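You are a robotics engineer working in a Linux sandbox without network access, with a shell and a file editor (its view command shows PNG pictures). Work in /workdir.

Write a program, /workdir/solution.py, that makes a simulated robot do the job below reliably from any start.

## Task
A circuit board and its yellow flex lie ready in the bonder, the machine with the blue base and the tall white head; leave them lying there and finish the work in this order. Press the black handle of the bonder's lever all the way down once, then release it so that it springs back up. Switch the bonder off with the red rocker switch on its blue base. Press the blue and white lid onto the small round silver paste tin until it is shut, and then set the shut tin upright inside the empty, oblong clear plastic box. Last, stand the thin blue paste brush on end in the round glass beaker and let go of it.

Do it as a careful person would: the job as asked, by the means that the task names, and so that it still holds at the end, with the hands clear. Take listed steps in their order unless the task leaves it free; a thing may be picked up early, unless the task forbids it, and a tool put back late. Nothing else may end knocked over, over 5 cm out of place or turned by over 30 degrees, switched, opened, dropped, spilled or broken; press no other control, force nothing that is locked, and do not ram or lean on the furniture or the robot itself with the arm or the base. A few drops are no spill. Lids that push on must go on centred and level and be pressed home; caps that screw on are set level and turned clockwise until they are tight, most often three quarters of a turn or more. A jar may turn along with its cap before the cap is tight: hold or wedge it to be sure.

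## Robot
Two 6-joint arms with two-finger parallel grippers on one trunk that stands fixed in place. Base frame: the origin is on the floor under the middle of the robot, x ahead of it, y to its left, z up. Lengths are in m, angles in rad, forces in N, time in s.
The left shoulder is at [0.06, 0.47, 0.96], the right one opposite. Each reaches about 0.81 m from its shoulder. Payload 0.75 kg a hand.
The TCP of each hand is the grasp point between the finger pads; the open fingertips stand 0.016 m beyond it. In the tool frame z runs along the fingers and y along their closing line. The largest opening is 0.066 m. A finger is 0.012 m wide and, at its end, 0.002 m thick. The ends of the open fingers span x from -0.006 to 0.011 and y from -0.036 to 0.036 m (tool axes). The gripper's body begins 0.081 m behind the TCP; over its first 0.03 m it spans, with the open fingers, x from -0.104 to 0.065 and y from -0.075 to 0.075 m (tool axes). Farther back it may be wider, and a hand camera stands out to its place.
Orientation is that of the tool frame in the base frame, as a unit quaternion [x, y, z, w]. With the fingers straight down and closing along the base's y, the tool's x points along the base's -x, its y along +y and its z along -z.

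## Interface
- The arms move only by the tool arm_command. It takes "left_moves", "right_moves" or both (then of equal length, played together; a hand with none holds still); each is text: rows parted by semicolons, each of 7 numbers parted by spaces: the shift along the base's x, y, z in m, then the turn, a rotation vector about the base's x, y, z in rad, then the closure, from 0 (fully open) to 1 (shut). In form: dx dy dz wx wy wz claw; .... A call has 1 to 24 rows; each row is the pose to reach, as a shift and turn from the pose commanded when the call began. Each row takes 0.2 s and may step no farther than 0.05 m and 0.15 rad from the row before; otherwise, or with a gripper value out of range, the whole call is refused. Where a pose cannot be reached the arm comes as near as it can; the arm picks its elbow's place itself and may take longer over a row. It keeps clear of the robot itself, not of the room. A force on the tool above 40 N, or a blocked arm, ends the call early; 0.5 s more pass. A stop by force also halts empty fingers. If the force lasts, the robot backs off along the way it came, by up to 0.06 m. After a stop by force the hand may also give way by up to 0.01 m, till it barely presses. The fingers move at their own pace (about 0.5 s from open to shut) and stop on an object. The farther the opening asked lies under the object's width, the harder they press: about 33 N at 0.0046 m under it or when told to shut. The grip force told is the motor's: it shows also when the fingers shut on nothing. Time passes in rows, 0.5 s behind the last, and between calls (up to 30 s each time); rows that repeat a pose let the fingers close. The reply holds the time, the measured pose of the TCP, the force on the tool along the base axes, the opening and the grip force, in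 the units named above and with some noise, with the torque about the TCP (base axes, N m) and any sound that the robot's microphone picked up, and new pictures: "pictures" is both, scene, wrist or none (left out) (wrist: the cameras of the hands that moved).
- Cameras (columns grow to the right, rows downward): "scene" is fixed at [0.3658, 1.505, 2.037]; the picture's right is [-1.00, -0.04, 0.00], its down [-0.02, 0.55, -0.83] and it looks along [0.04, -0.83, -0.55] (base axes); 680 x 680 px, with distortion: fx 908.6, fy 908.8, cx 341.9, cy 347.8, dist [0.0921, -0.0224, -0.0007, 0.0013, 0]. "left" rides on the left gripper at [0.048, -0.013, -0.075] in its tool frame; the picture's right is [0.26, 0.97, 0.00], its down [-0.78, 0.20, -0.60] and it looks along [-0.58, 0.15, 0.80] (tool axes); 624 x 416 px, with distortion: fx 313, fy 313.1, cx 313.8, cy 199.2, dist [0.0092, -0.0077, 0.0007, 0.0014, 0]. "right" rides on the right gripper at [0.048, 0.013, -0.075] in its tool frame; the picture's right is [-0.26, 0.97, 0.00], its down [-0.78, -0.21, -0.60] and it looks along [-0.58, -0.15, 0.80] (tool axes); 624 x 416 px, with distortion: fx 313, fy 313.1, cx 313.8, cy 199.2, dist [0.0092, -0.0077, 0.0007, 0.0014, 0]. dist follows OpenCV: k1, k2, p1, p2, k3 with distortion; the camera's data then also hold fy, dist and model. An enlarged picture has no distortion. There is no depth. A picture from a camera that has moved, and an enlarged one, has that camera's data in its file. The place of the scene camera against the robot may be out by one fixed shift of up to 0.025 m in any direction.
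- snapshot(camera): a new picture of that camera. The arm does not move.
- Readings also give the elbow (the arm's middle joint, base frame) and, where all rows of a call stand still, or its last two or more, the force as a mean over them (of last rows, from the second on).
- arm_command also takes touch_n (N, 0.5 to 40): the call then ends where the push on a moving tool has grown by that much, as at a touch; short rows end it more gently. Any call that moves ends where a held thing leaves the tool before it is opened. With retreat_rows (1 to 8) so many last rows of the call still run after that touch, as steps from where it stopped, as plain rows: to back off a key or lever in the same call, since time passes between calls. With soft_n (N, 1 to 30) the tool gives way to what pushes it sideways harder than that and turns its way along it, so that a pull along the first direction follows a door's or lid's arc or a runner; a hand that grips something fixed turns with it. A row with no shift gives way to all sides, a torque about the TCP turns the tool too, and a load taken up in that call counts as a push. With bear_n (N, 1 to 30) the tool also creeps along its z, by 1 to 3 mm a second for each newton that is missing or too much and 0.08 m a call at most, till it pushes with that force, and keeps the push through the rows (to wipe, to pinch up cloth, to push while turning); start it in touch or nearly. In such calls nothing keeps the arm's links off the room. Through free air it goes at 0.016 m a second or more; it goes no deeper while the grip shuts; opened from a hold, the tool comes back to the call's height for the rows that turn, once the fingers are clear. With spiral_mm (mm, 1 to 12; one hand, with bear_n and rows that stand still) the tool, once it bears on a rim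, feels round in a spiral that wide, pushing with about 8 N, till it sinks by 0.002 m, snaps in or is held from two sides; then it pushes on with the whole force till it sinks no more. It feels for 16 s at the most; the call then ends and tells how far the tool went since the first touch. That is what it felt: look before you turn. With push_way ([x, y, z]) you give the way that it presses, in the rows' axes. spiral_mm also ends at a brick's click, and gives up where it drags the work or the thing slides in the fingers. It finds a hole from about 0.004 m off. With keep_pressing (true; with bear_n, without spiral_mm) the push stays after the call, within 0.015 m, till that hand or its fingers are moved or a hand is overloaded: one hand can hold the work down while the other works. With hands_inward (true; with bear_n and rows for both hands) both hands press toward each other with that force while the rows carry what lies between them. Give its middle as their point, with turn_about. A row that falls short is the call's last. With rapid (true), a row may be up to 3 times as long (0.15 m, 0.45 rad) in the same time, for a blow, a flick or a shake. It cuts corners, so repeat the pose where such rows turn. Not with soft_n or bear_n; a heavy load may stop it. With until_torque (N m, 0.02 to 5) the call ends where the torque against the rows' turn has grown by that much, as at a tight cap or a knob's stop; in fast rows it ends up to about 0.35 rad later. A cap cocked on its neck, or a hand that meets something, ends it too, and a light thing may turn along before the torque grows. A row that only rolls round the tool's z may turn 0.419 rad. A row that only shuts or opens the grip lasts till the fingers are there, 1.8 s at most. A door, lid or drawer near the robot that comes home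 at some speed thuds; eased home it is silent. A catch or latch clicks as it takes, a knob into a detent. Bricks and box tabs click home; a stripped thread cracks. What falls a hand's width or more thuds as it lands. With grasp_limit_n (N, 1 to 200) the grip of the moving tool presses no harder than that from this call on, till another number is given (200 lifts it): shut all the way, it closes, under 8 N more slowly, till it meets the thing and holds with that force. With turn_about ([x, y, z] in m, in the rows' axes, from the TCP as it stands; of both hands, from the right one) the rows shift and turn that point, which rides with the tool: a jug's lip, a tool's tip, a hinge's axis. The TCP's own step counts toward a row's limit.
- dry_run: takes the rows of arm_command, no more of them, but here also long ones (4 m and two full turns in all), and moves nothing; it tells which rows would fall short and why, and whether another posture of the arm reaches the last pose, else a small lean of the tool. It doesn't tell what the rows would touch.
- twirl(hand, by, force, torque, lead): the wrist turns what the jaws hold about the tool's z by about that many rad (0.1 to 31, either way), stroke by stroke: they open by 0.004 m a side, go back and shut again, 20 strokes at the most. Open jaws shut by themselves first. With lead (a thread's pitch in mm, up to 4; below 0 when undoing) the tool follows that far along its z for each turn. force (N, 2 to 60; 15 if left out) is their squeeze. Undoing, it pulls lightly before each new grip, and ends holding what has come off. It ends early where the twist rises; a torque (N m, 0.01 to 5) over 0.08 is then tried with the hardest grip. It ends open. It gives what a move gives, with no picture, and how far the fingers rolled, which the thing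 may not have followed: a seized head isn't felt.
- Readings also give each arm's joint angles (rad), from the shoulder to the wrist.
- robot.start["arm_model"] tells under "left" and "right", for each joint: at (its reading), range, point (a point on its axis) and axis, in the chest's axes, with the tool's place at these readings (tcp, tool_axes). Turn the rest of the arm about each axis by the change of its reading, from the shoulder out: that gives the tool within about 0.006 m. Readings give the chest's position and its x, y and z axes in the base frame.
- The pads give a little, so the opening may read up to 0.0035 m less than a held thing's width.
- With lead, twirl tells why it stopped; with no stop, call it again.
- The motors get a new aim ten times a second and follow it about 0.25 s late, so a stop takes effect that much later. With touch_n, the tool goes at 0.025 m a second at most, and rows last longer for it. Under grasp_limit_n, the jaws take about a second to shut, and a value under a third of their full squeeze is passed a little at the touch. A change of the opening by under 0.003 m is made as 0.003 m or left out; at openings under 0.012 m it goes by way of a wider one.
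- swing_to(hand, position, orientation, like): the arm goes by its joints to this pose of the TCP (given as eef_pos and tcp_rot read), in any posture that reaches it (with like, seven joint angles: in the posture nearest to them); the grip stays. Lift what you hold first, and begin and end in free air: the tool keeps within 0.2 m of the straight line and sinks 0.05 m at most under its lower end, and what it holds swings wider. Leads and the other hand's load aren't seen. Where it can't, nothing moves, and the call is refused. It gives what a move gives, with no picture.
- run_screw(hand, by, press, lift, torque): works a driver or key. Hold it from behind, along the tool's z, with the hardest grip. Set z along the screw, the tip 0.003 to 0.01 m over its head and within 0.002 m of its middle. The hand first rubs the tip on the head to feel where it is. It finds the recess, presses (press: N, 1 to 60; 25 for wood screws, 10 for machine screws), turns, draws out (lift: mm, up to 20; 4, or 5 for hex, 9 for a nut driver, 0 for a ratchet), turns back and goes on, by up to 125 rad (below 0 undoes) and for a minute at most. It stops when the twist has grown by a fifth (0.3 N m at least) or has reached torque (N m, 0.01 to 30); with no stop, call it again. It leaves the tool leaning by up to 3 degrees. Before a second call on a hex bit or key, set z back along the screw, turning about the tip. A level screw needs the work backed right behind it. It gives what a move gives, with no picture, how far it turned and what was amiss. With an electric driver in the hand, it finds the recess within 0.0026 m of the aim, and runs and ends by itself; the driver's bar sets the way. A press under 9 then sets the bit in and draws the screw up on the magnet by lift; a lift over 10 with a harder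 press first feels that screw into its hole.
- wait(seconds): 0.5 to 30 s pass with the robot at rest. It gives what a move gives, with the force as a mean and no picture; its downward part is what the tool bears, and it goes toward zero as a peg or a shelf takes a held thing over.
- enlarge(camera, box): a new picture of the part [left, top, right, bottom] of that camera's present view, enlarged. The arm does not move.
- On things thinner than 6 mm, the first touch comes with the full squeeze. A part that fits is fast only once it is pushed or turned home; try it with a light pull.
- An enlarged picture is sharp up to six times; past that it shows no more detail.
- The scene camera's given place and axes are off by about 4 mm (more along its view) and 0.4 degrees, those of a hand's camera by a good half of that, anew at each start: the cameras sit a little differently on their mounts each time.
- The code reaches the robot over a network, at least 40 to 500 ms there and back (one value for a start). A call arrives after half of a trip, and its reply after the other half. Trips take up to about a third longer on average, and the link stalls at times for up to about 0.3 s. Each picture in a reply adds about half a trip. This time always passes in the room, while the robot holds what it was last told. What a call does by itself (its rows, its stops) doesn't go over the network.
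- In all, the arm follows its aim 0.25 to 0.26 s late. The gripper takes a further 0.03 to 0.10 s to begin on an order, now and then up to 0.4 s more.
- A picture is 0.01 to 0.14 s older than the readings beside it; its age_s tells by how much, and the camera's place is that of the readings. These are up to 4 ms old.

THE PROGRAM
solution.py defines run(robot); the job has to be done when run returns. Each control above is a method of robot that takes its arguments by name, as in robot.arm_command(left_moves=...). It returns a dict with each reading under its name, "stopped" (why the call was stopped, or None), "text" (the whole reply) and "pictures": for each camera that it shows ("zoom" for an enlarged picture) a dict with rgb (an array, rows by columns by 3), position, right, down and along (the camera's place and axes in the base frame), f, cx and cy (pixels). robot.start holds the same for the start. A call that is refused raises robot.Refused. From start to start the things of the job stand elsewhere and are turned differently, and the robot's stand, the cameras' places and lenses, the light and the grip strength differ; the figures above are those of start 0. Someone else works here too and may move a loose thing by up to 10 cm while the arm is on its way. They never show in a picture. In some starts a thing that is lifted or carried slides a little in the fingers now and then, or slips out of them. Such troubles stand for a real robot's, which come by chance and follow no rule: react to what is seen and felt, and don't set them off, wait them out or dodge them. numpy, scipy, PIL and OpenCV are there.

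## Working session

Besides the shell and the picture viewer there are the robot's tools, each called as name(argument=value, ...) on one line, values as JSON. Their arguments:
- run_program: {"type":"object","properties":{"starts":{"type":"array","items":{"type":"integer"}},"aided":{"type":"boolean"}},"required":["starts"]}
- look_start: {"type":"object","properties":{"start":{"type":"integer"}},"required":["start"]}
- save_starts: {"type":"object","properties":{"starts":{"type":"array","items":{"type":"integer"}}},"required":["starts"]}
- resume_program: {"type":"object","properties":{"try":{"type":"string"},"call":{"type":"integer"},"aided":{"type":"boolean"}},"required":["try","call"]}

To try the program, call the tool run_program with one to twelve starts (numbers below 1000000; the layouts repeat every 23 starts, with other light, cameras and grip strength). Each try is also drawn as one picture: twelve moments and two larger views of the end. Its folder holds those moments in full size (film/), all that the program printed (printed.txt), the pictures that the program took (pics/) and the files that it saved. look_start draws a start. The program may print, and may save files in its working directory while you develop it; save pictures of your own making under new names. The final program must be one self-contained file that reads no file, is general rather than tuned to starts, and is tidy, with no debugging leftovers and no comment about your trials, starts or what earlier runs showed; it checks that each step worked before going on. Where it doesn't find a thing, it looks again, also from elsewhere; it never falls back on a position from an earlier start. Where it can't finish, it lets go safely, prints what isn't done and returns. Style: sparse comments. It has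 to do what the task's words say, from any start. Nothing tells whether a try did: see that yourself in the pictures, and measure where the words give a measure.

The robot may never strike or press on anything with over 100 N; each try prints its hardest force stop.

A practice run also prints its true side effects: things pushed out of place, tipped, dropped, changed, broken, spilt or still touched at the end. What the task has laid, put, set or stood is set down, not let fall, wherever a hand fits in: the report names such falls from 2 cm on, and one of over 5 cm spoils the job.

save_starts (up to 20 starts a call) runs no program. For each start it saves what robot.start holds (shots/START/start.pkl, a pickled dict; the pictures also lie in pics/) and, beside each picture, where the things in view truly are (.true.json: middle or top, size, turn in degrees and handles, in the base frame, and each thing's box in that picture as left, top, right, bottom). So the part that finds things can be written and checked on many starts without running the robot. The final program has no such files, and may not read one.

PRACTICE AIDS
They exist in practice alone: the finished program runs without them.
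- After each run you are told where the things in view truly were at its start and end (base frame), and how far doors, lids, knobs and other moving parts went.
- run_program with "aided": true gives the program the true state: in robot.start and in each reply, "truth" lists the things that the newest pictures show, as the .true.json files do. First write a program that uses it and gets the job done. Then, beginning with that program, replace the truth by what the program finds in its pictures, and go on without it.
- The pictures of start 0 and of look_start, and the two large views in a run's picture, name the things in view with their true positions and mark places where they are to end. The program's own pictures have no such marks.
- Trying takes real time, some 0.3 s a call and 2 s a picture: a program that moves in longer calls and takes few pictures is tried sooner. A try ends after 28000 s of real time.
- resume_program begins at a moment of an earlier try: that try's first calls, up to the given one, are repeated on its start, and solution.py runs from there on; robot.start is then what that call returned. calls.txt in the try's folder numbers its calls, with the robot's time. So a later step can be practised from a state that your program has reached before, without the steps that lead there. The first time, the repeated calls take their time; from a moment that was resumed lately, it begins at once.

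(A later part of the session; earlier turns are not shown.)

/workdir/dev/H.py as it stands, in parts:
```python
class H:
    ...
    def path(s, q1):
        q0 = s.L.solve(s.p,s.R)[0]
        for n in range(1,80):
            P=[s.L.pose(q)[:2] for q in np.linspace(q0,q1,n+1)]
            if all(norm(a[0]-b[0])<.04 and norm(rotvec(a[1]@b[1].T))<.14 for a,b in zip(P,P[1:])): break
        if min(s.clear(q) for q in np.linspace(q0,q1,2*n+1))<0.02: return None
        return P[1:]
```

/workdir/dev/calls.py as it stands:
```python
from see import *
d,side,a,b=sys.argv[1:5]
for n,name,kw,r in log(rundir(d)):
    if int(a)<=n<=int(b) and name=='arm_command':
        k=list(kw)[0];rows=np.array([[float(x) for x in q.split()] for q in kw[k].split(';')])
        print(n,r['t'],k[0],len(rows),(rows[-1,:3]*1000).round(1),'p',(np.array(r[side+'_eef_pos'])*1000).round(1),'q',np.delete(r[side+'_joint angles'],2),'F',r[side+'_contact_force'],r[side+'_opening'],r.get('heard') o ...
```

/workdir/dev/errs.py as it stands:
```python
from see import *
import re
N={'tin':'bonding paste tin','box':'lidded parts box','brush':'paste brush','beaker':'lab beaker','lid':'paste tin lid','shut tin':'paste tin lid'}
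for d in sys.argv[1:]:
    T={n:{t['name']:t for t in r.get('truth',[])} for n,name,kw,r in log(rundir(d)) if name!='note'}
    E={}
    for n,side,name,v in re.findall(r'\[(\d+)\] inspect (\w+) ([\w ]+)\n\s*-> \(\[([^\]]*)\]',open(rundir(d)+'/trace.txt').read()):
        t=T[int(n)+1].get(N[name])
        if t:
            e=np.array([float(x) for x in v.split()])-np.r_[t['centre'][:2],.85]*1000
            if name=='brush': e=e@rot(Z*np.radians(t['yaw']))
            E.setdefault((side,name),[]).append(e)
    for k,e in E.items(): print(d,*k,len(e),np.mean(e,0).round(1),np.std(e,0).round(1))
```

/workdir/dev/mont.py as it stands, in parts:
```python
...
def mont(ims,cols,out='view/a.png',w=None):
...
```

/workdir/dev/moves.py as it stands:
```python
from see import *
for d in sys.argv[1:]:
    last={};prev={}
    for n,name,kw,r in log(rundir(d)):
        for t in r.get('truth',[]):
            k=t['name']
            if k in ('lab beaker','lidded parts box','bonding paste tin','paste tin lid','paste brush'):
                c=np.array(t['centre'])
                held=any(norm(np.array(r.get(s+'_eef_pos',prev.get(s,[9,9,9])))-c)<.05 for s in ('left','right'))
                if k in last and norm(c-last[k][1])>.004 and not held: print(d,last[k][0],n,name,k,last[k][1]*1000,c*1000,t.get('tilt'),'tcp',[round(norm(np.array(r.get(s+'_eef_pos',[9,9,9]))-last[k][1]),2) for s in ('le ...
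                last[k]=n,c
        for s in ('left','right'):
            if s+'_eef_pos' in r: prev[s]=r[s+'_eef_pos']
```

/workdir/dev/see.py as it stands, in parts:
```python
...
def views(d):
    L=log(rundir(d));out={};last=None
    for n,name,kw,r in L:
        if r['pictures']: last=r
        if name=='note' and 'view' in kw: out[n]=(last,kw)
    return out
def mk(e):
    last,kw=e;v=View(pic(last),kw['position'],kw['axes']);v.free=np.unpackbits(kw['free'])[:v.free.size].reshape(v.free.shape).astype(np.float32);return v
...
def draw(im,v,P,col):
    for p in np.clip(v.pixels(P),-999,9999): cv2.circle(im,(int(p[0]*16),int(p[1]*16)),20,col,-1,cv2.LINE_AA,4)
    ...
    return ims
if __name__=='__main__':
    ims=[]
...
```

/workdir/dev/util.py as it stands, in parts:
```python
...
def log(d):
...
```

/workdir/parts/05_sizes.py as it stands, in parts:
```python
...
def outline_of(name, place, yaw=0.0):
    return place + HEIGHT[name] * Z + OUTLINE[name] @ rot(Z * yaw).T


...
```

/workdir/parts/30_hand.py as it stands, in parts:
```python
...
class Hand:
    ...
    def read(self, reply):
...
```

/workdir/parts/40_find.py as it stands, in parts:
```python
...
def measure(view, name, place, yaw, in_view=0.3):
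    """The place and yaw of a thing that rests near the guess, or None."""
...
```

```bash
cd /workdir; cat > dev/tr.py <<'E'
import sys,re,glob
def rundir(d): return d if '/' in d else sorted(glob.glob('runs/*_start'+d))[-1]
L=open(rundir(sys.argv[1])+'/trace.txt').read().split('\n')
def short(l):
    l=re.sub(r' x\[[^\]]*\]z\[[^\]]*\]','',l) if 'full' not in sys.argv else l
    l=re.sub(r'\.\d(?=[ \]])|\.(?= +[-\d\]])','',l) if 'full' not in sys.argv else l
    return re.sub(r'(?<=\S) +',' ',l)[:170]
if len(sys.argv)==2:
    prev=False
    for i,l in enumerate(L):
        if '!!' in l and not prev:
            d=len(l)-len(l.lstrip());st=[]
            for m in L[i::-1]:
                e=len(m)-len(m.lstrip())
                if e<d and m.lstrip().startswith('['): st.append(' '.join(m.split()[:2]));d=e
            print(' > '.join(st[::-1]),l.strip()[:110])
        prev='!!' in l
else:
    n=0
    for l in L:
        m=re.match(r' *(!! )?\[(\d+)\]',l)
        if m: n=int(m[2])
        if int(sys.argv[2])<=n<=int(sys.argv[3]): print(short(l))
E
for s in 0 2 7 10; do echo == $s; python3 dev/tr.py $s; done; python3 dev/moves.py 0 2 7 10; python3 dev/errs.py 0 2 7 10
```

```text
== 0
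[65] shut_tin > [86] bring > [88] inspect !! [89] Trouble('the tin is not where it was')
[145] box_tin > [187] inspect !! [188] Trouble('the box is not where it was')
[194] box_tin > [221] inspect !! [222] Trouble('the box is not where it was')
[266] stand_brush > [288] watch_brush !! [295] Trouble('the brush and the beaker are not seen together')
[304] stand_brush > [330] watch_brush !! [337] Trouble('the brush and the beaker are not seen together')
[345] stand_brush > [372] watch_brush !! [379] Trouble('the brush and the beaker are not seen together')
[387] stand_brush > [413] watch_brush !! [420] Trouble('the brush and the beaker are not seen together')
[429] stand_brush > [456] watch_brush !! [463] Trouble('the brush and the beaker are not seen together')
== 2
[158] stand_brush > [158] fetch > [162] pick !! [177] Trouble('right arm: stopped in row 3 (right hand): the force on the tool passed its limit at 54 N (th
[179] stand_brush > [179] fetch > [182] pick !! [198] Trouble('right arm: stopped in row 3 (right hand): the force on the tool passed its limit at 47 N (th
[200] stand_brush > [225] carry > [225] travel !! [227] Trouble('the right arm is held back')
[227] recover > [227] put_aside > [227] carry > [227] travel !! [228] Trouble('the right arm is held back')
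[235] stand_brush > [235] fetch > [235] find > [235] travel !! [236] Trouble('the right arm is held back')
[235] stand_brush > [235] fetch > [235] find > [236] travel !! [237] Trouble('the right arm is held back')
[235] stand_brush > [235] fetch > [235] find > [238] travel !! [239] Trouble('the right arm is held back')
[235] stand_brush > [235] fetch > [235] find > [239] travel !! [240] Trouble('the right arm is held back')
[235] stand_brush > [235] fetch > [235] find > [240] travel !! [241] Trouble('the right arm is held back')
[235] stand_brush > [235] fetch > [235] find > [241] travel !! [242] Trouble('the right arm is held back')
[235] stand_brush > [235] fetch > [235] find > [242] travel !! [243] Trouble('the right arm is held back')
[235] stand_brush > [235] fetch > [235] find > [243] travel !! [244] Trouble('the right arm is held back')
[235] stand_brush > [235] fetch > [235] find !! [278] Trouble('the brush is not to be found')
[278] stand_brush > [278] fetch > [288] pick > [312] lift !! [312] Trouble('the brush is not in the fingers')
== 7
[63] shut_tin > [103] press_home > [110] remeasure !! [111] Trouble('the lid has shifted in the fingers')
[165] box_tin > [188] inspect !! [189] Trouble('the box is not where it was')
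[232] stand_brush > [279] watch_brush !! [286] Trouble('the brush and the beaker are not seen together')
[295] stand_brush > [300] fetch > [310] pick > [322] inspect !! [323] Trouble('the brush is not where it was')
[325] stand_brush > [330] fetch > [340] pick > [343] inspect !! [344] Trouble('the brush is not where it was')
[344] stand_brush > [349] fetch > [359] pick > [362] inspect !! [363] Trouble('the brush is not where it was')
[363] stand_brush > [368] fetch > [378] pick > [381] inspect !! [382] Trouble('the brush is not where it was')
== 10
[162] stand_brush > [193] watch_brush !! [200] Trouble('the brush and the beaker are not seen together')
[211] stand_brush > [247] watch_brush !! [254] Trouble('the brush and the beaker are not seen together')
[265] stand_brush > [270] fetch > [277] pick > [281] inspect !! [282] Trouble('the brush is not where it was')
[282] stand_brush !! [341] Trouble('the brush did not stay in the beaker')
0 102 103 arm_command bonding paste tin [482.  85. 858.] [486.  33. 858.] 0 tcp [np.float64(0.09), np.float64(0.66)]
2 226 227 arm_command paste brush [ 372. -149. 1056.] [ 495. -185. 1050.] 59 tcp [np.float64(0.63), np.float64(0.15)]
10 279 280 arm_command paste brush [ 283. -111.  855.] [ 340. -139.  855.] 36 tcp [np.float64(0.66), np.float64(0.1)]
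0 right lid 1 [-2.2  0.2  0.3] [0. 0. 0.]
0 left lid 3 [-7.5 -0.8 -4.6] [0.7 0.1 1.1]
0 left tin 1 [-10.5  -0.9  -4.6] [0. 0. 0.]
0 left shut tin 11 [-6.9  0.5 -3.2] [0.7 1.2 1.6]
0 left box 6 [-3.2 -0.4 -7.6] [3.6 0.4 2.9]
0 right brush 9 [ 3.2 -0.3 -3.9] [1.5 1.2 0. ]
0 right beaker 4 [ 0.3 -0.2  0.8] [0.2 0.3 0.6]
2 right lid 2 [7.5 0.7 2.2] [0.6 0.6 0.1]
2 right tin 1 [6.2 0.1 4.6] [0. 0. 0.]
2 right shut tin 3 [8.  2.6 3.5] [0.5 1.1 0.6]
2 left shut tin 2 [-0.5  0.   3.3] [0.5 0.2 1.4]
2 left box 2 [-1.3 -2.5 -0.9] [1.2 1.5 0.4]
2 right brush 7 [ 0.4  6.2 -4.2] [4.8 2.3 0. ]
2 left brush 2 [17.2  4.9 -4.2] [0.6 0.4 0. ]
7 left lid 2 [ 3.3 -0.3  2.3] [0.  0.2 0.1]
7 right lid 2 [-1.5 -0.7 -1.1] [0.2 0.6 0.5]
7 right tin 1 [-3.6 -2.   0.2] [0. 0. 0.]
7 left tin 1 [ 1.6 -0.3  3.5] [0. 0. 0.]
7 left shut tin 6 [2.6 0.9 2.7] [0.6 0.6 1.2]
7 left box 4 [ 3.6  1.5 -1.6] [1.2 2.5 2.5]
7 left brush 2 [14.7  2.   2.8] [12.2  0.7  0. ]
7 right beaker 4 [-3.  -4.5  0.9] [0.1 0.1 0. ]
7 right brush 12 [5.2 2.6 2.8] [0.9 0.8 0. ]
10 left lid 3 [-9.6  2.6 -5.3] [0.8 0.8 0.3]
10 left brush 3 [-22.5  -7.   -2.1] [22.9  0.5  0. ]
10 left tin 2 [-8.9  2.3 -1.4] [0.2 0.2 0.1]
10 left shut tin 3 [-7.2  3.8 -0.8] [1.9 0.4 3.2]
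10 left box 2 [-5.2  2.9 -0.9] [0.  0.6 0.4]
10 right beaker 4 [-2.  -2.   3.1] [0.7 1.5 3.5]
10 right brush 8 [-11.7   4.3  -2.1] [28.7  2.   0. ]
```

```bash
cd /workdir && python3 dev/see.py 0:88-89,188,222,290-295 7:111,189,282-283
```

```text
(no output)
```

View /workdir/view/a.png

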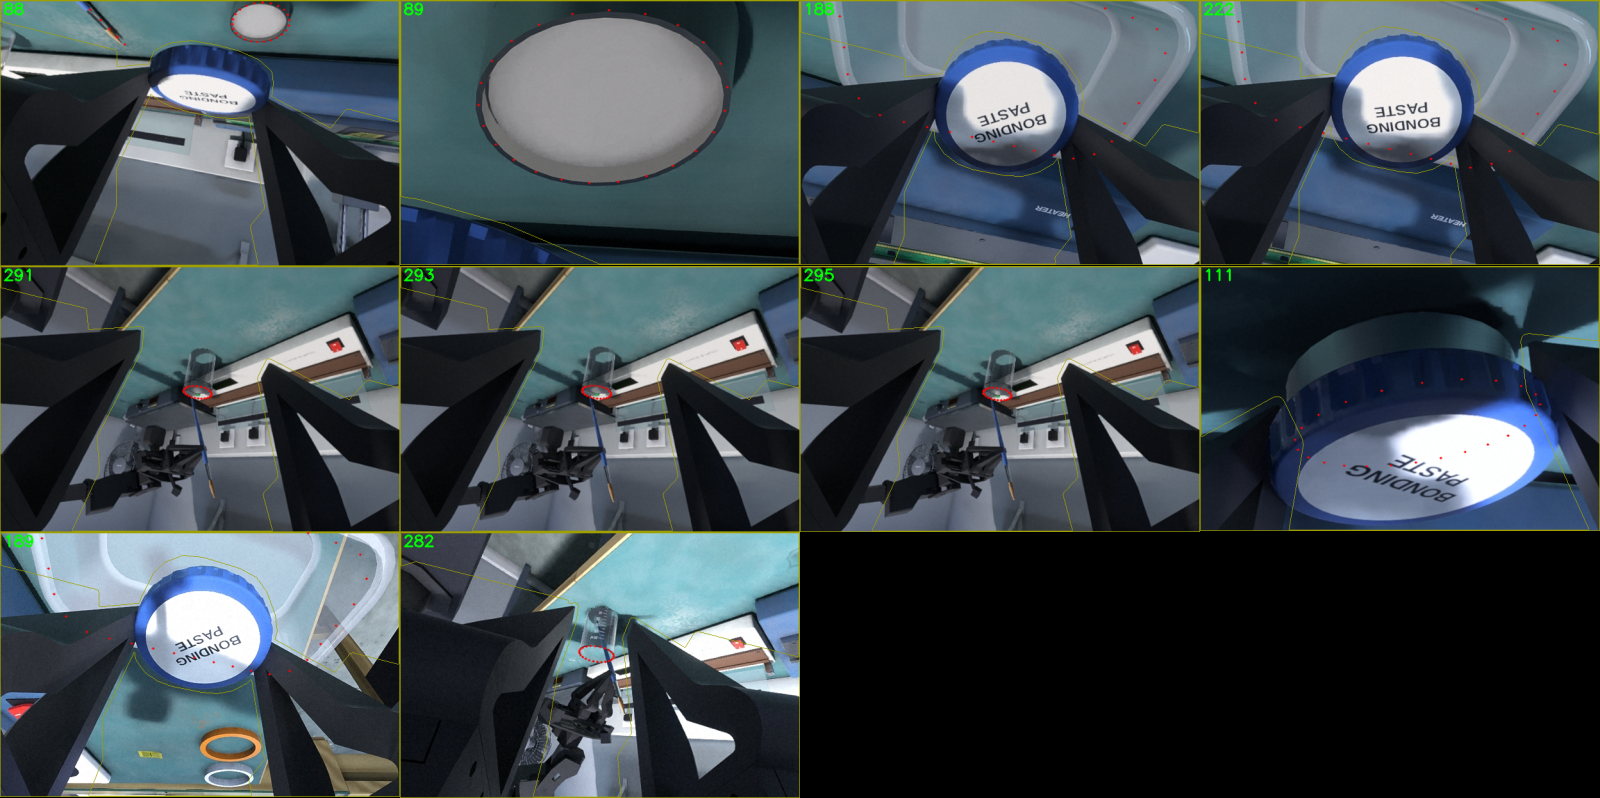

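```bash
cd /workdir && python3 dev/see.py 10:195-200,249-254,318-345 0:308
```

```text
(no output)
```

View /workdir/view/a.png

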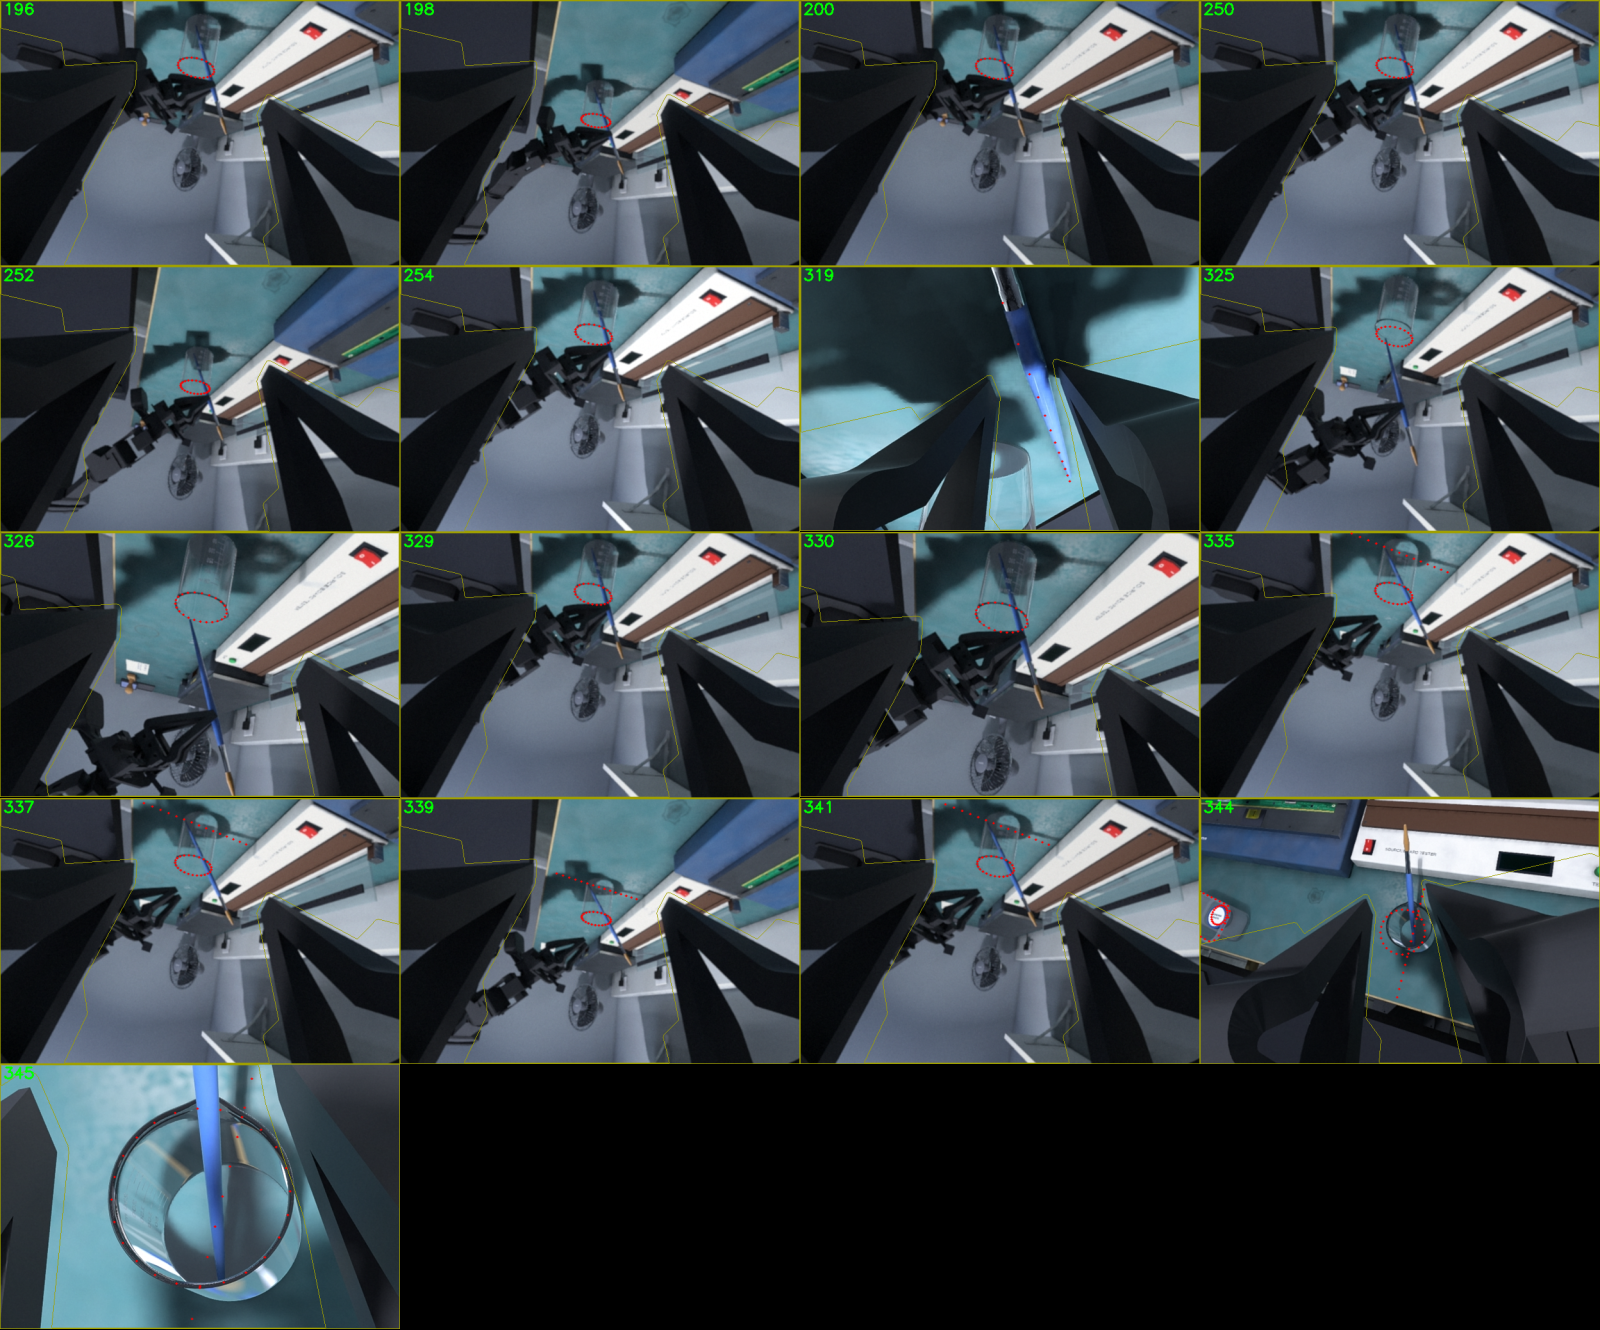

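```bash
cd /workdir && cat > dev/ds.py <<'E'
from see import *
import re
N={'tin':'bonding paste tin','box':'lidded parts box','brush':'paste brush','beaker':'lab beaker','lid':'paste tin lid','shut tin':'paste tin lid'}
def inspections(name,pattern='runs/*_start*'):
    for d in sorted(glob.glob(pattern)):
        if not os.path.exists(d+'/trace.txt'): continue
        V=views(d);T={n:{t['name']:t for t in r.get('truth',[])} for n,nm,kw,r in log(d) if nm!='note'}
        for n in re.findall(r'\[(\d+)\] inspect \w+ '+name+r'\b',open(d+'/trace.txt').read()):
            n=int(n)+1
            if n in V: yield d,n,V[n],T[n].get(N[name])
def bgr(v): return v.rgb[...,::-1].astype(np.uint8).copy()
def tag(im,s): cv2.putText(im,s,(5,26),0,.9,(0,255,0),2);return im
if __name__=='__main__':
    ims=[tag(bgr(mk(e)),f'{d[5:]} {n}') for d,n,e,t in inspections(*sys.argv[1:])]
    mont(ims,4,w=400)
E
python3 dev/ds.py tin
```

```text
(no output)
```

View /workdir/view/a.png

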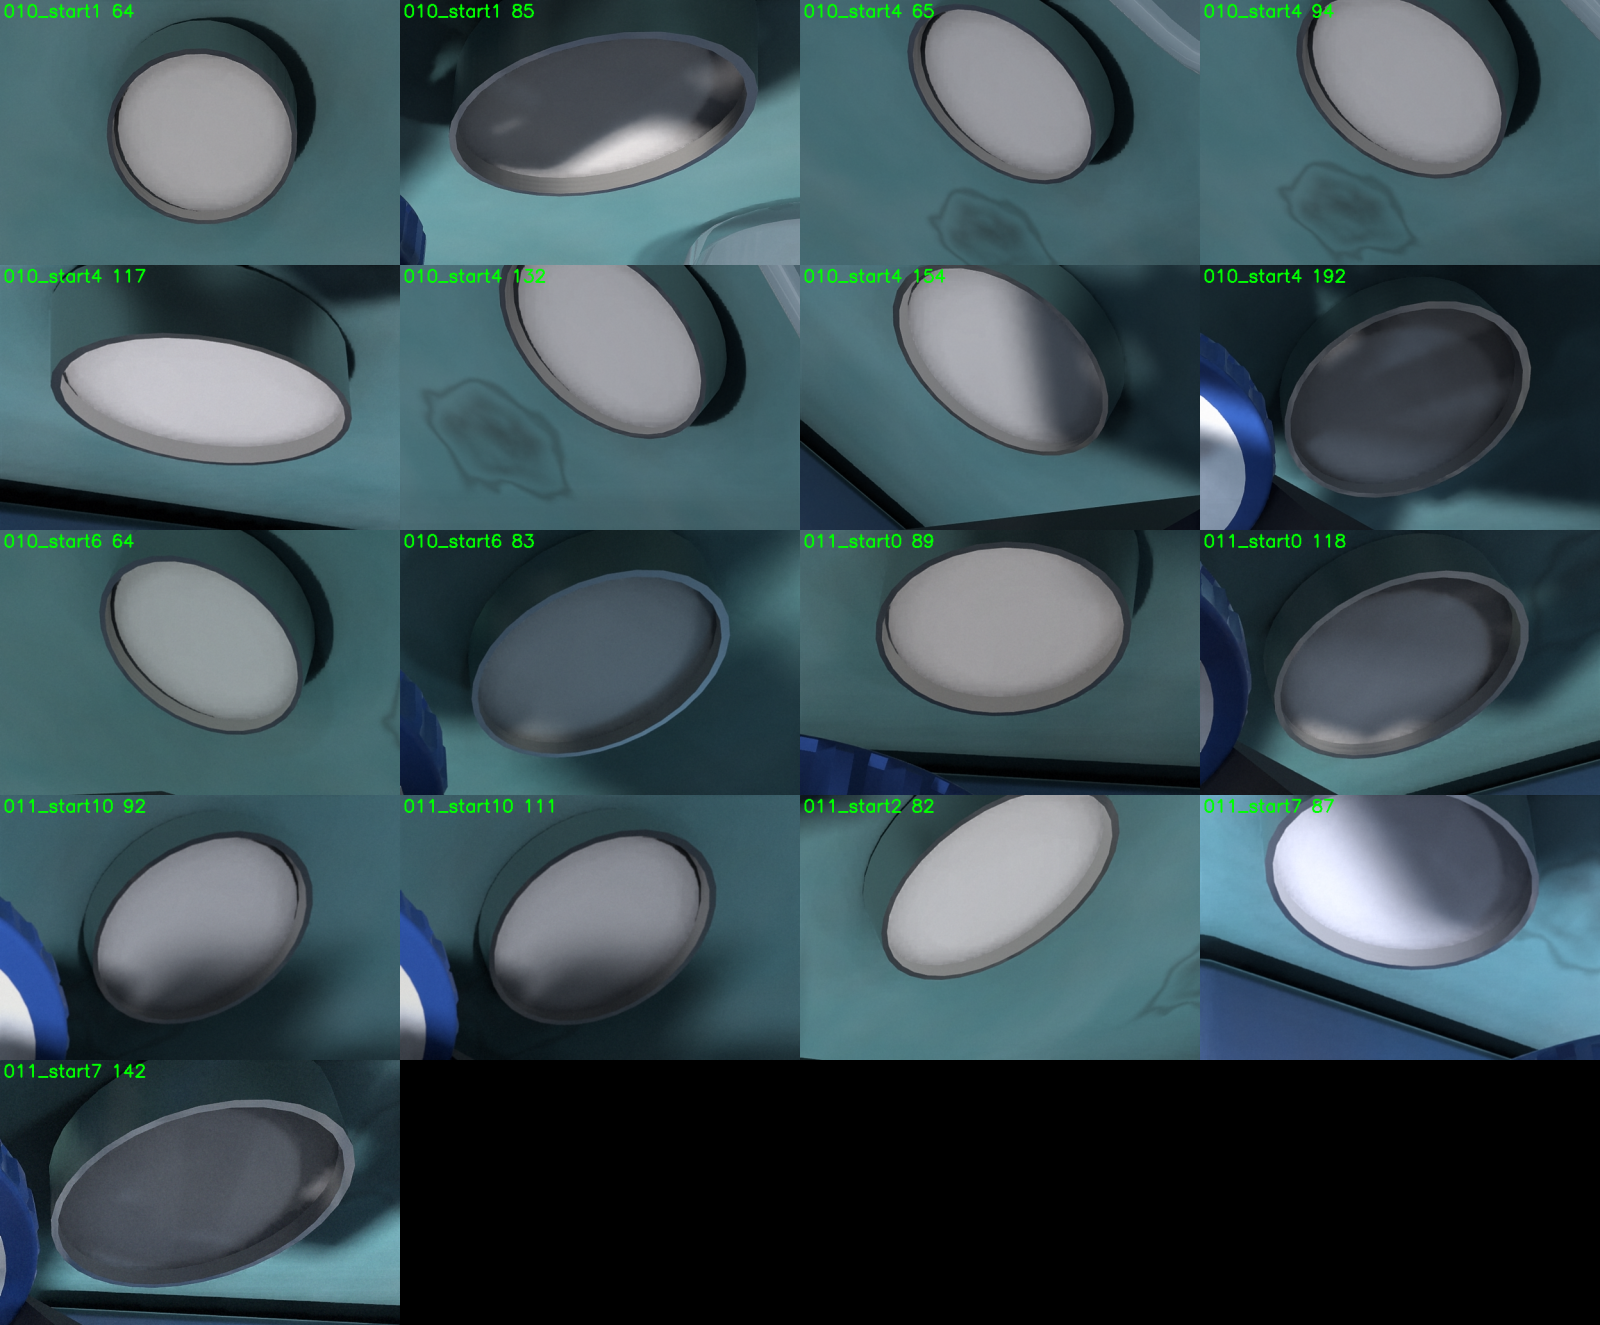

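```bash
cd /workdir && cat > dev/ds2.py <<'E'
from ds import *
name=sys.argv[1];ims=[]
for d,n,e,t in list(inspections(*sys.argv[1:3]))[eval('np.s_[%s]'%(sys.argv[3] if len(sys.argv)>3 else ':'))]:
    v=mk(e);im=bgr(v);f=measure(v,name,*e[1]['things'][name],.15)
    if f: draw(im,v,outline_of(name,*f)[::2],(0,0,255))
    ims.append(tag(im,f'{d[5:]} {n} '+(str(((f[0]-np.r_[t['centre'][:2],.85])*1000).round()) if f and t else '')))
mont(ims,4,w=400)
E
python3 dev/ds2.py box
```

```text
(no output)
```

View /workdir/view/a.png

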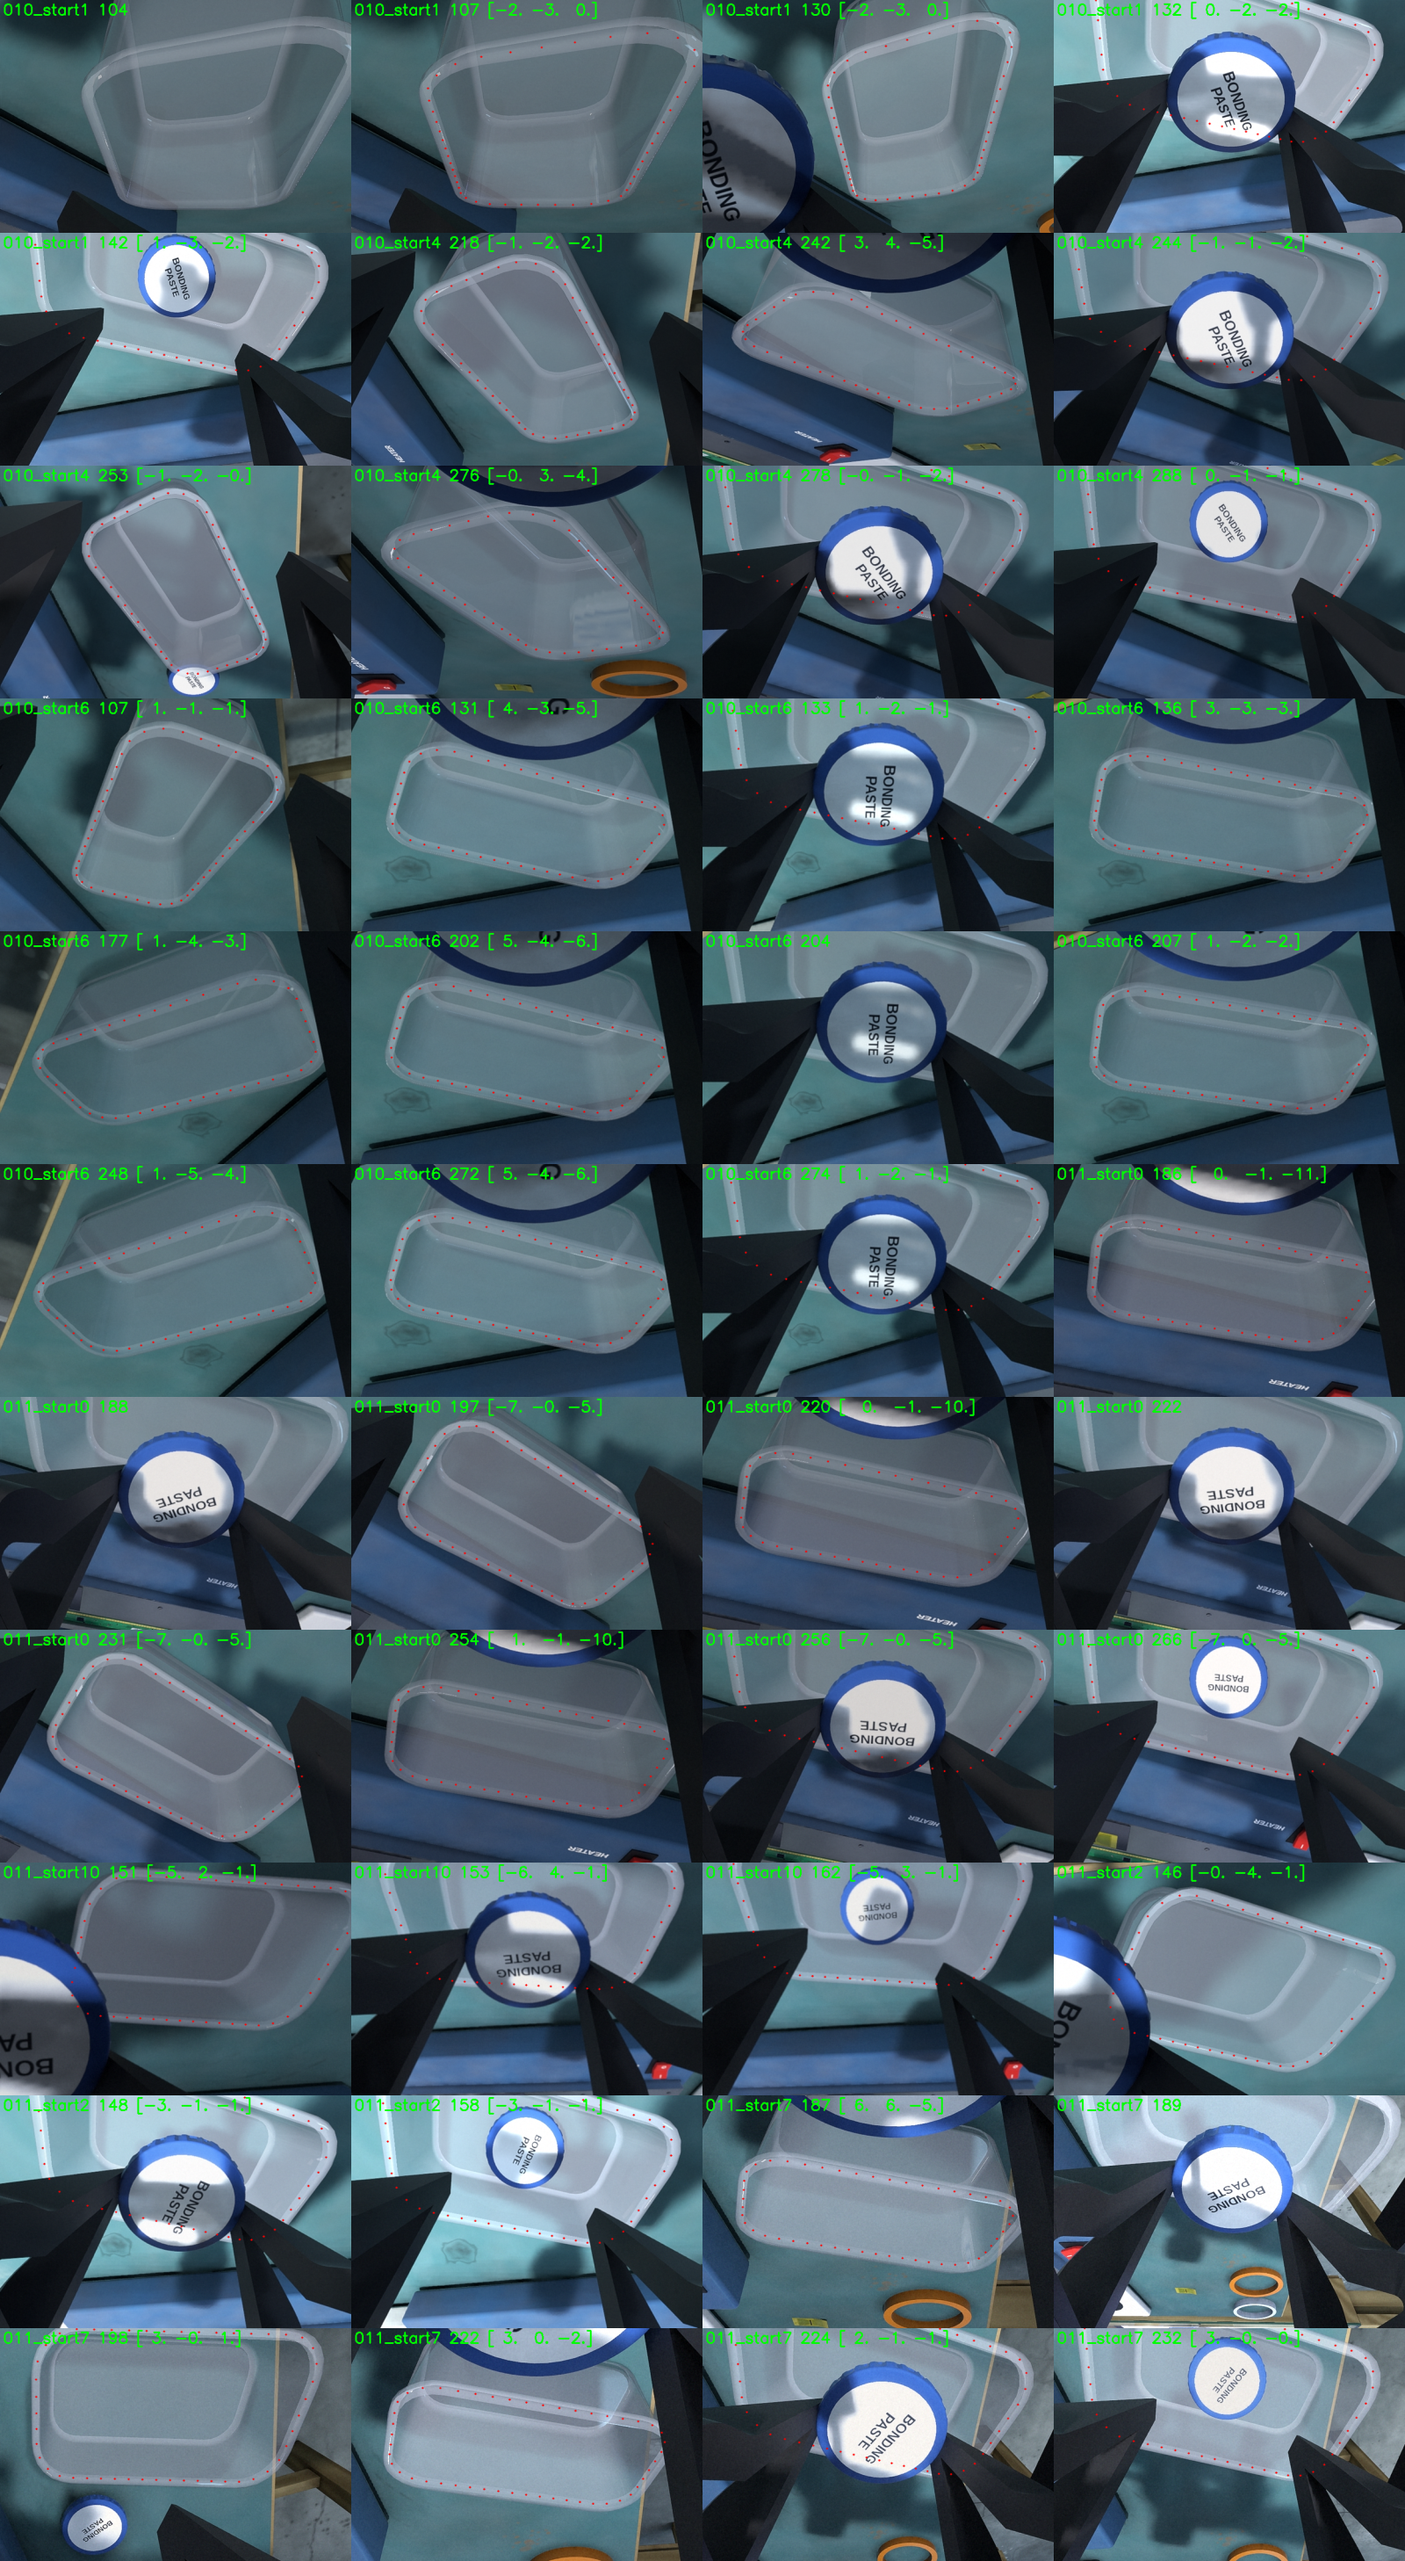

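```bash
cd /workdir && python3 dev/calls.py 2 right 172 179 | cut -c1-150;  python3 dev/calls.py 2 right 194 199 | cut -c1-150; python3 dev/calls.py 2 right 218 237 | cut -c1-150; python3 dev/tr.py 2 225 228
```

```text
172 294.2 r 4 [ 0.1  0.2 -1.6] p [ 360.2 -191.7  868.5] q [ 0.77  0.38  1.71 -0.05  1.14  2.48] F [-3.7, -4.0, 7.8] 0.0306  
173 295.6 r 4 [ 0.   0.2 -1.5] p [ 360.5 -191.9  868.4] q [ 0.77  0.38  1.71 -0.05  1.14  2.48] F [-2.2, -2.8, 11.9] 0.0309  
174 297.1 r 4 [-0.1  0.3 -1.5] p [ 360.5 -191.8  868.3] q [ 0.77  0.38  1.71 -0.05  1.14  2.48] F [-1.6, -3.3, 14.4] 0.0309  
175 298.5 r 4 [-0.2  0.4 -1.4] p [ 360.3 -191.8  868.3] q [ 0.77  0.38  1.71 -0.05  1.14  2.48] F [-11.5, -11.6, 10.2] 0.0306  
176 299.9 r 4 [-0.1  0.2 -1.4] p [ 360.4 -191.8  868.3] q [ 0.77  0.38  1.71 -0.05  1.14  2.48] F [-8.7, -9.1, 14.1] 0.0309  
177 301.0 r 5 [ -0.    0.1 -11.5] p [ 360.  -191.9  868.5] q [ 0.77  0.38  1.71 -0.05  1.14  2.48] F [-5.5, -4.4, 1.5] 0.0303  stopped in row 3 (right
178 302.4 r 3 [0. 0. 0.] p [ 361.6 -191.6  868.7] q [ 0.77  0.38  1.71 -0.05  1.13  2.48] F [-2.1, -1.9, -0.3] 0.0503  
179 304.5 r 7 [ 1.1  6.9 43.4] p [ 362.3 -183.   913.8] q [ 0.78  0.33  1.63 -0.04  1.25  2.47] F [4.2, 5.0, 2.9] 0.0503  
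194 325.7 r 4 [-0.3 -0.5 -1.5] p [ 358.9 -191.   867.9] q [ 0.81  0.45  1.61 -0.13  1.29  2.55] F [4.9, 7.5, 10.1] 0.0303  
195 327.1 r 4 [-0.2 -0.3 -1.5] p [ 359.2 -191.   867.9] q [ 0.81  0.45  1.61 -0.13  1.29  2.54] F [1.6, 3.2, 8.7] 0.0306  
196 328.5 r 4 [-0.3 -0.5 -1.5] p [ 359.1 -191.   867.8] q [ 0.81  0.45  1.61 -0.13  1.29  2.54] F [2.0, 3.5, 12.2] 0.0303  
197 330.0 r 4 [-0.2 -0.4 -1.4] p [ 359.1 -191.   867.8] q [ 0.81  0.45  1.61 -0.13  1.29  2.55] F [-2.5, -0.7, 11.0] 0.0303  
198 331.1 r 5 [ -0.4  -0.6 -11.1] p [ 359.1 -190.8  868. ] q [ 0.82  0.45  1.61 -0.14  1.28  2.54] F [-3.1, -2.8, 2.9] 0.0306  stopped in row 3 (right
199 332.6 r 3 [0. 0. 0.] p [ 362.8 -191.6  868.4] q [ 0.81  0.45  1.61 -0.14  1.28  2.55] F [4.8, 3.2, 1.5] 0.0503  
218 360.2 r 4 [ 0.1  0.4 -0.2] p [ 358.3 -192.5  867.9] q [ 0.81  0.45  1.61 -0.13  1.29  2.56] F [-3.9, -6.4, 4.7] 0.0299  
219 361.6 r 4 [ 0.1  0.4 -0.2] p [ 358.4 -192.5  867.9] q [ 0.81  0.45  1.61 -0.13  1.29  2.56] F [-3.1, -4.6, 6.8] 0.0299  
220 363.0 r 4 [ 0.1  0.3 -0.2] p [ 358.6 -192.5  867.8] q [ 0.81  0.45  1.61 -0.13  1.29  2.56] F [-2.6, -5.4, 7.3] 0.0299  
221 364.6 r 5 [ -0.1  -0.1 -10.2] p [ 358.8 -192.4  867.7] q [ 0.81  0.45  1.62 -0.13  1.28  2.56] F [-2.7, -2.6, 24.0] 0.0306  
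222 366.1 r 4 [ 0.9  0.2 13.7] p [ 358.6 -192.4  868. ] q [ 0.81  0.45  1.62 -0.13  1.28  2.56] F [-1.5, -2.1, 3.9] 0.0303  
224 367.8 r 3 [0. 0. 0.] p [ 358.8 -191.8  868. ] q [ 0.81  0.45  1.62 -0.13  1.28  2.56] F [-1.4, -1.2, 0.7] 0.0071  
225 371.3 r 14 [  3.6   4.5 129.3] p [ 363.1 -185.   996.2] q [ 0.81  0.34  1.34 -0.12  1.66  2.49] F [-1.1, -0.9, -0.1] 0.0071  
226 377.4 r 24 [47.7 47.  88.9] p [ 414.7 -135.  1071.5] q [ 0.41  0.3   1.42  0.99  1.4  -0.18] F [16.5, 6.6, 1.1] 0.0071  
227 382.0 r 20 [ 91.8 -52.1  27.2] p [ 508.3 -188.9 1102.3] q [ 0.21  0.27  1.65  1.57  1.15 -1.79] F [11.3, 2.7, -0.8] 0.0071  
228 387.6 r 23 [ -53.1   86.1 -210.1] p [ 446.5 -104.6  891.8] q [ 0.69  0.56  1.35  0.22  1.04 -0.48] F [-2.0, -1.8, -3.7] 0.0071  
229 393.6 r 24 [-91.2 -86.2 138.8] p [ 357.8 -190.6 1044.3] q [0.73 0.21 1.36 0.05 1.64 1.49] F [-11.8, -10.6, -5.5] 0.0071  
230 397.9 r 18 [  57.6   71.8 -140.9] p [ 414.4 -118.6  892.5] q [ 0.79  0.78  0.95 -0.04  1.67  2.88] F [-10.5, -11.4, -6.1] 0.0071  
231 399.5 r 5 [  0.1  -1.2 -25.1] p [ 415.2 -121.2  870.1] q [ 0.79  0.79  1.01 -0.03  1.59  2.89] F [-12.4, -12.8, -4.3] 0.0071  
232 401.3 r 6 [  0.1   0.  -13. ] p [ 415.7 -120.2  869.1] q [ 0.79  0.78  1.02 -0.03  1.58  2.88] F [13.5, 12.5, 16.0] 0.0071  
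233 402.8 r 4 [-0.3  0.6 12. ] p [ 415.6 -120.3  869.4] q [ 0.79  0.78  1.02 -0.03  1.58  2.88] F [9.3, 7.9, 3.6] 0.0071  
234 404.2 r 3 [0. 0. 0.] p [ 416.3 -120.6  869.6] q [ 0.79  0.78  1.02 -0.04  1.57  2.88] F [15.6, 14.3, 5.4] 0.0303  
235 406.3 r 7 [ 5.5 10.4 38.5] p [ 419.2 -108.5  905.4] q [ 0.8   0.81  0.85 -0.03  1.72  2.87] F [-12.9, -13.2, -5.6] 0.0303  
236 410.8 r 19 [-23.2 106.8  69.4] p [397.5  -0.3 970.9] q [ 1.08  0.88  0.52 -0.4   1.68  1.42] F [3.3, 8.5, 1.3] 0.0303  
237 413.4 r 9 [ 19.1 -25.3  40.2] p [ 418.6  -24.4 1010.3] q [ 0.93  0.79  0.51 -0.1   1.71  0.93] F [-7.4, -11.6, -7.9] 0.0303  
 [225] carry right (([ 489 -177 1071]) ([ 488 -186 958]))
  [225] travel right q0.20,0.22,1.73,1.60,1.19,-1.94
   !! [227] Trouble('the right arm is held back')
  !! [227] Trouble('the right arm is held back')
 !! [227] Trouble('the right arm is held back')
[227] recover
 [227] put_aside right
  [227] carry right (([ 441 -133 880]) ([ 441 -133 845]))
   [227] travel right q0.69,0.50,1.43,0.16,0.95,-0.51
    !! [228] Trouble('the right arm is held back')
   !! [228] Trouble('the right arm is held back')
  !! [228] Trouble('the right arm is held back')
 !! [228] Trouble('the right arm is held back')
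[228] recover
 [228] put_aside right
  [228] carry right (([440 -93 880]) ([440 -93 845]))
   [228] travel right q0.79,0.77,0.96,-0.09,1.69,2.87
    -> None held ([439 -91 876]) hold [32 0 17] 0.0071 snap
   -> None held ([439 -91 876]) hold [32 0 17] 0.0071 snap
```

```bash
cd /workdir && python3 dev/see.py 7:310-323,343-344 2:291-311 10:281-282; python3 dev/tr.py 7 308 324;python3 dev/tr.py 2 288 312 | tail -12
```

```text
   [309] survey . brush
    -> (brush)
   [309] inspect right brush
    -> ([ 481 -240 852] -2.094)
   -> ([ 481 -240 852] -2.094)
  [310] pick right brush ([23 -0 18]) (([ 481 -240 887]) ([ 481 -240 852]))
   [311] travel right q0.27,0.18,2.01,0.74,0.63,-1.32
   [313] survey .
    -> ()
   [313] inspect right brush 0.200
    -> ([ 467 -251 852] -2.109)
   [314] inspect right brush 0.200
    -> ([ 466 -253 852] -2.109)
   [318] inspect right brush 0.200
    -> ([ 467 -251 852] -2.109)
   [322] inspect right brush 0.200
    !! [323] Trouble('the brush is not where it was')
   !! [323] Trouble('the brush is not where it was')
  !! [323] Trouble('the brush is not where it was')
 !! [323] Trouble('the brush is not where it was')
[323] recover
    -> ([443 -85 845] -2.066)
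   [310] inspect right brush 0.200
    -> ([ 432 -102 865] -2.081)
   [312] lift right 0.129
    [312] forget_load right
    !! [312] Trouble('the brush is not in the fingers')
   !! [312] Trouble('the brush is not in the fingers')
  !! [312] Trouble('the brush is not in the fingers')
 !! [312] Trouble('the brush is not in the fingers')
[312] recover
[312] travel right q-0.00,-0.34,1.59,-0.06,1.91,-0.00
```

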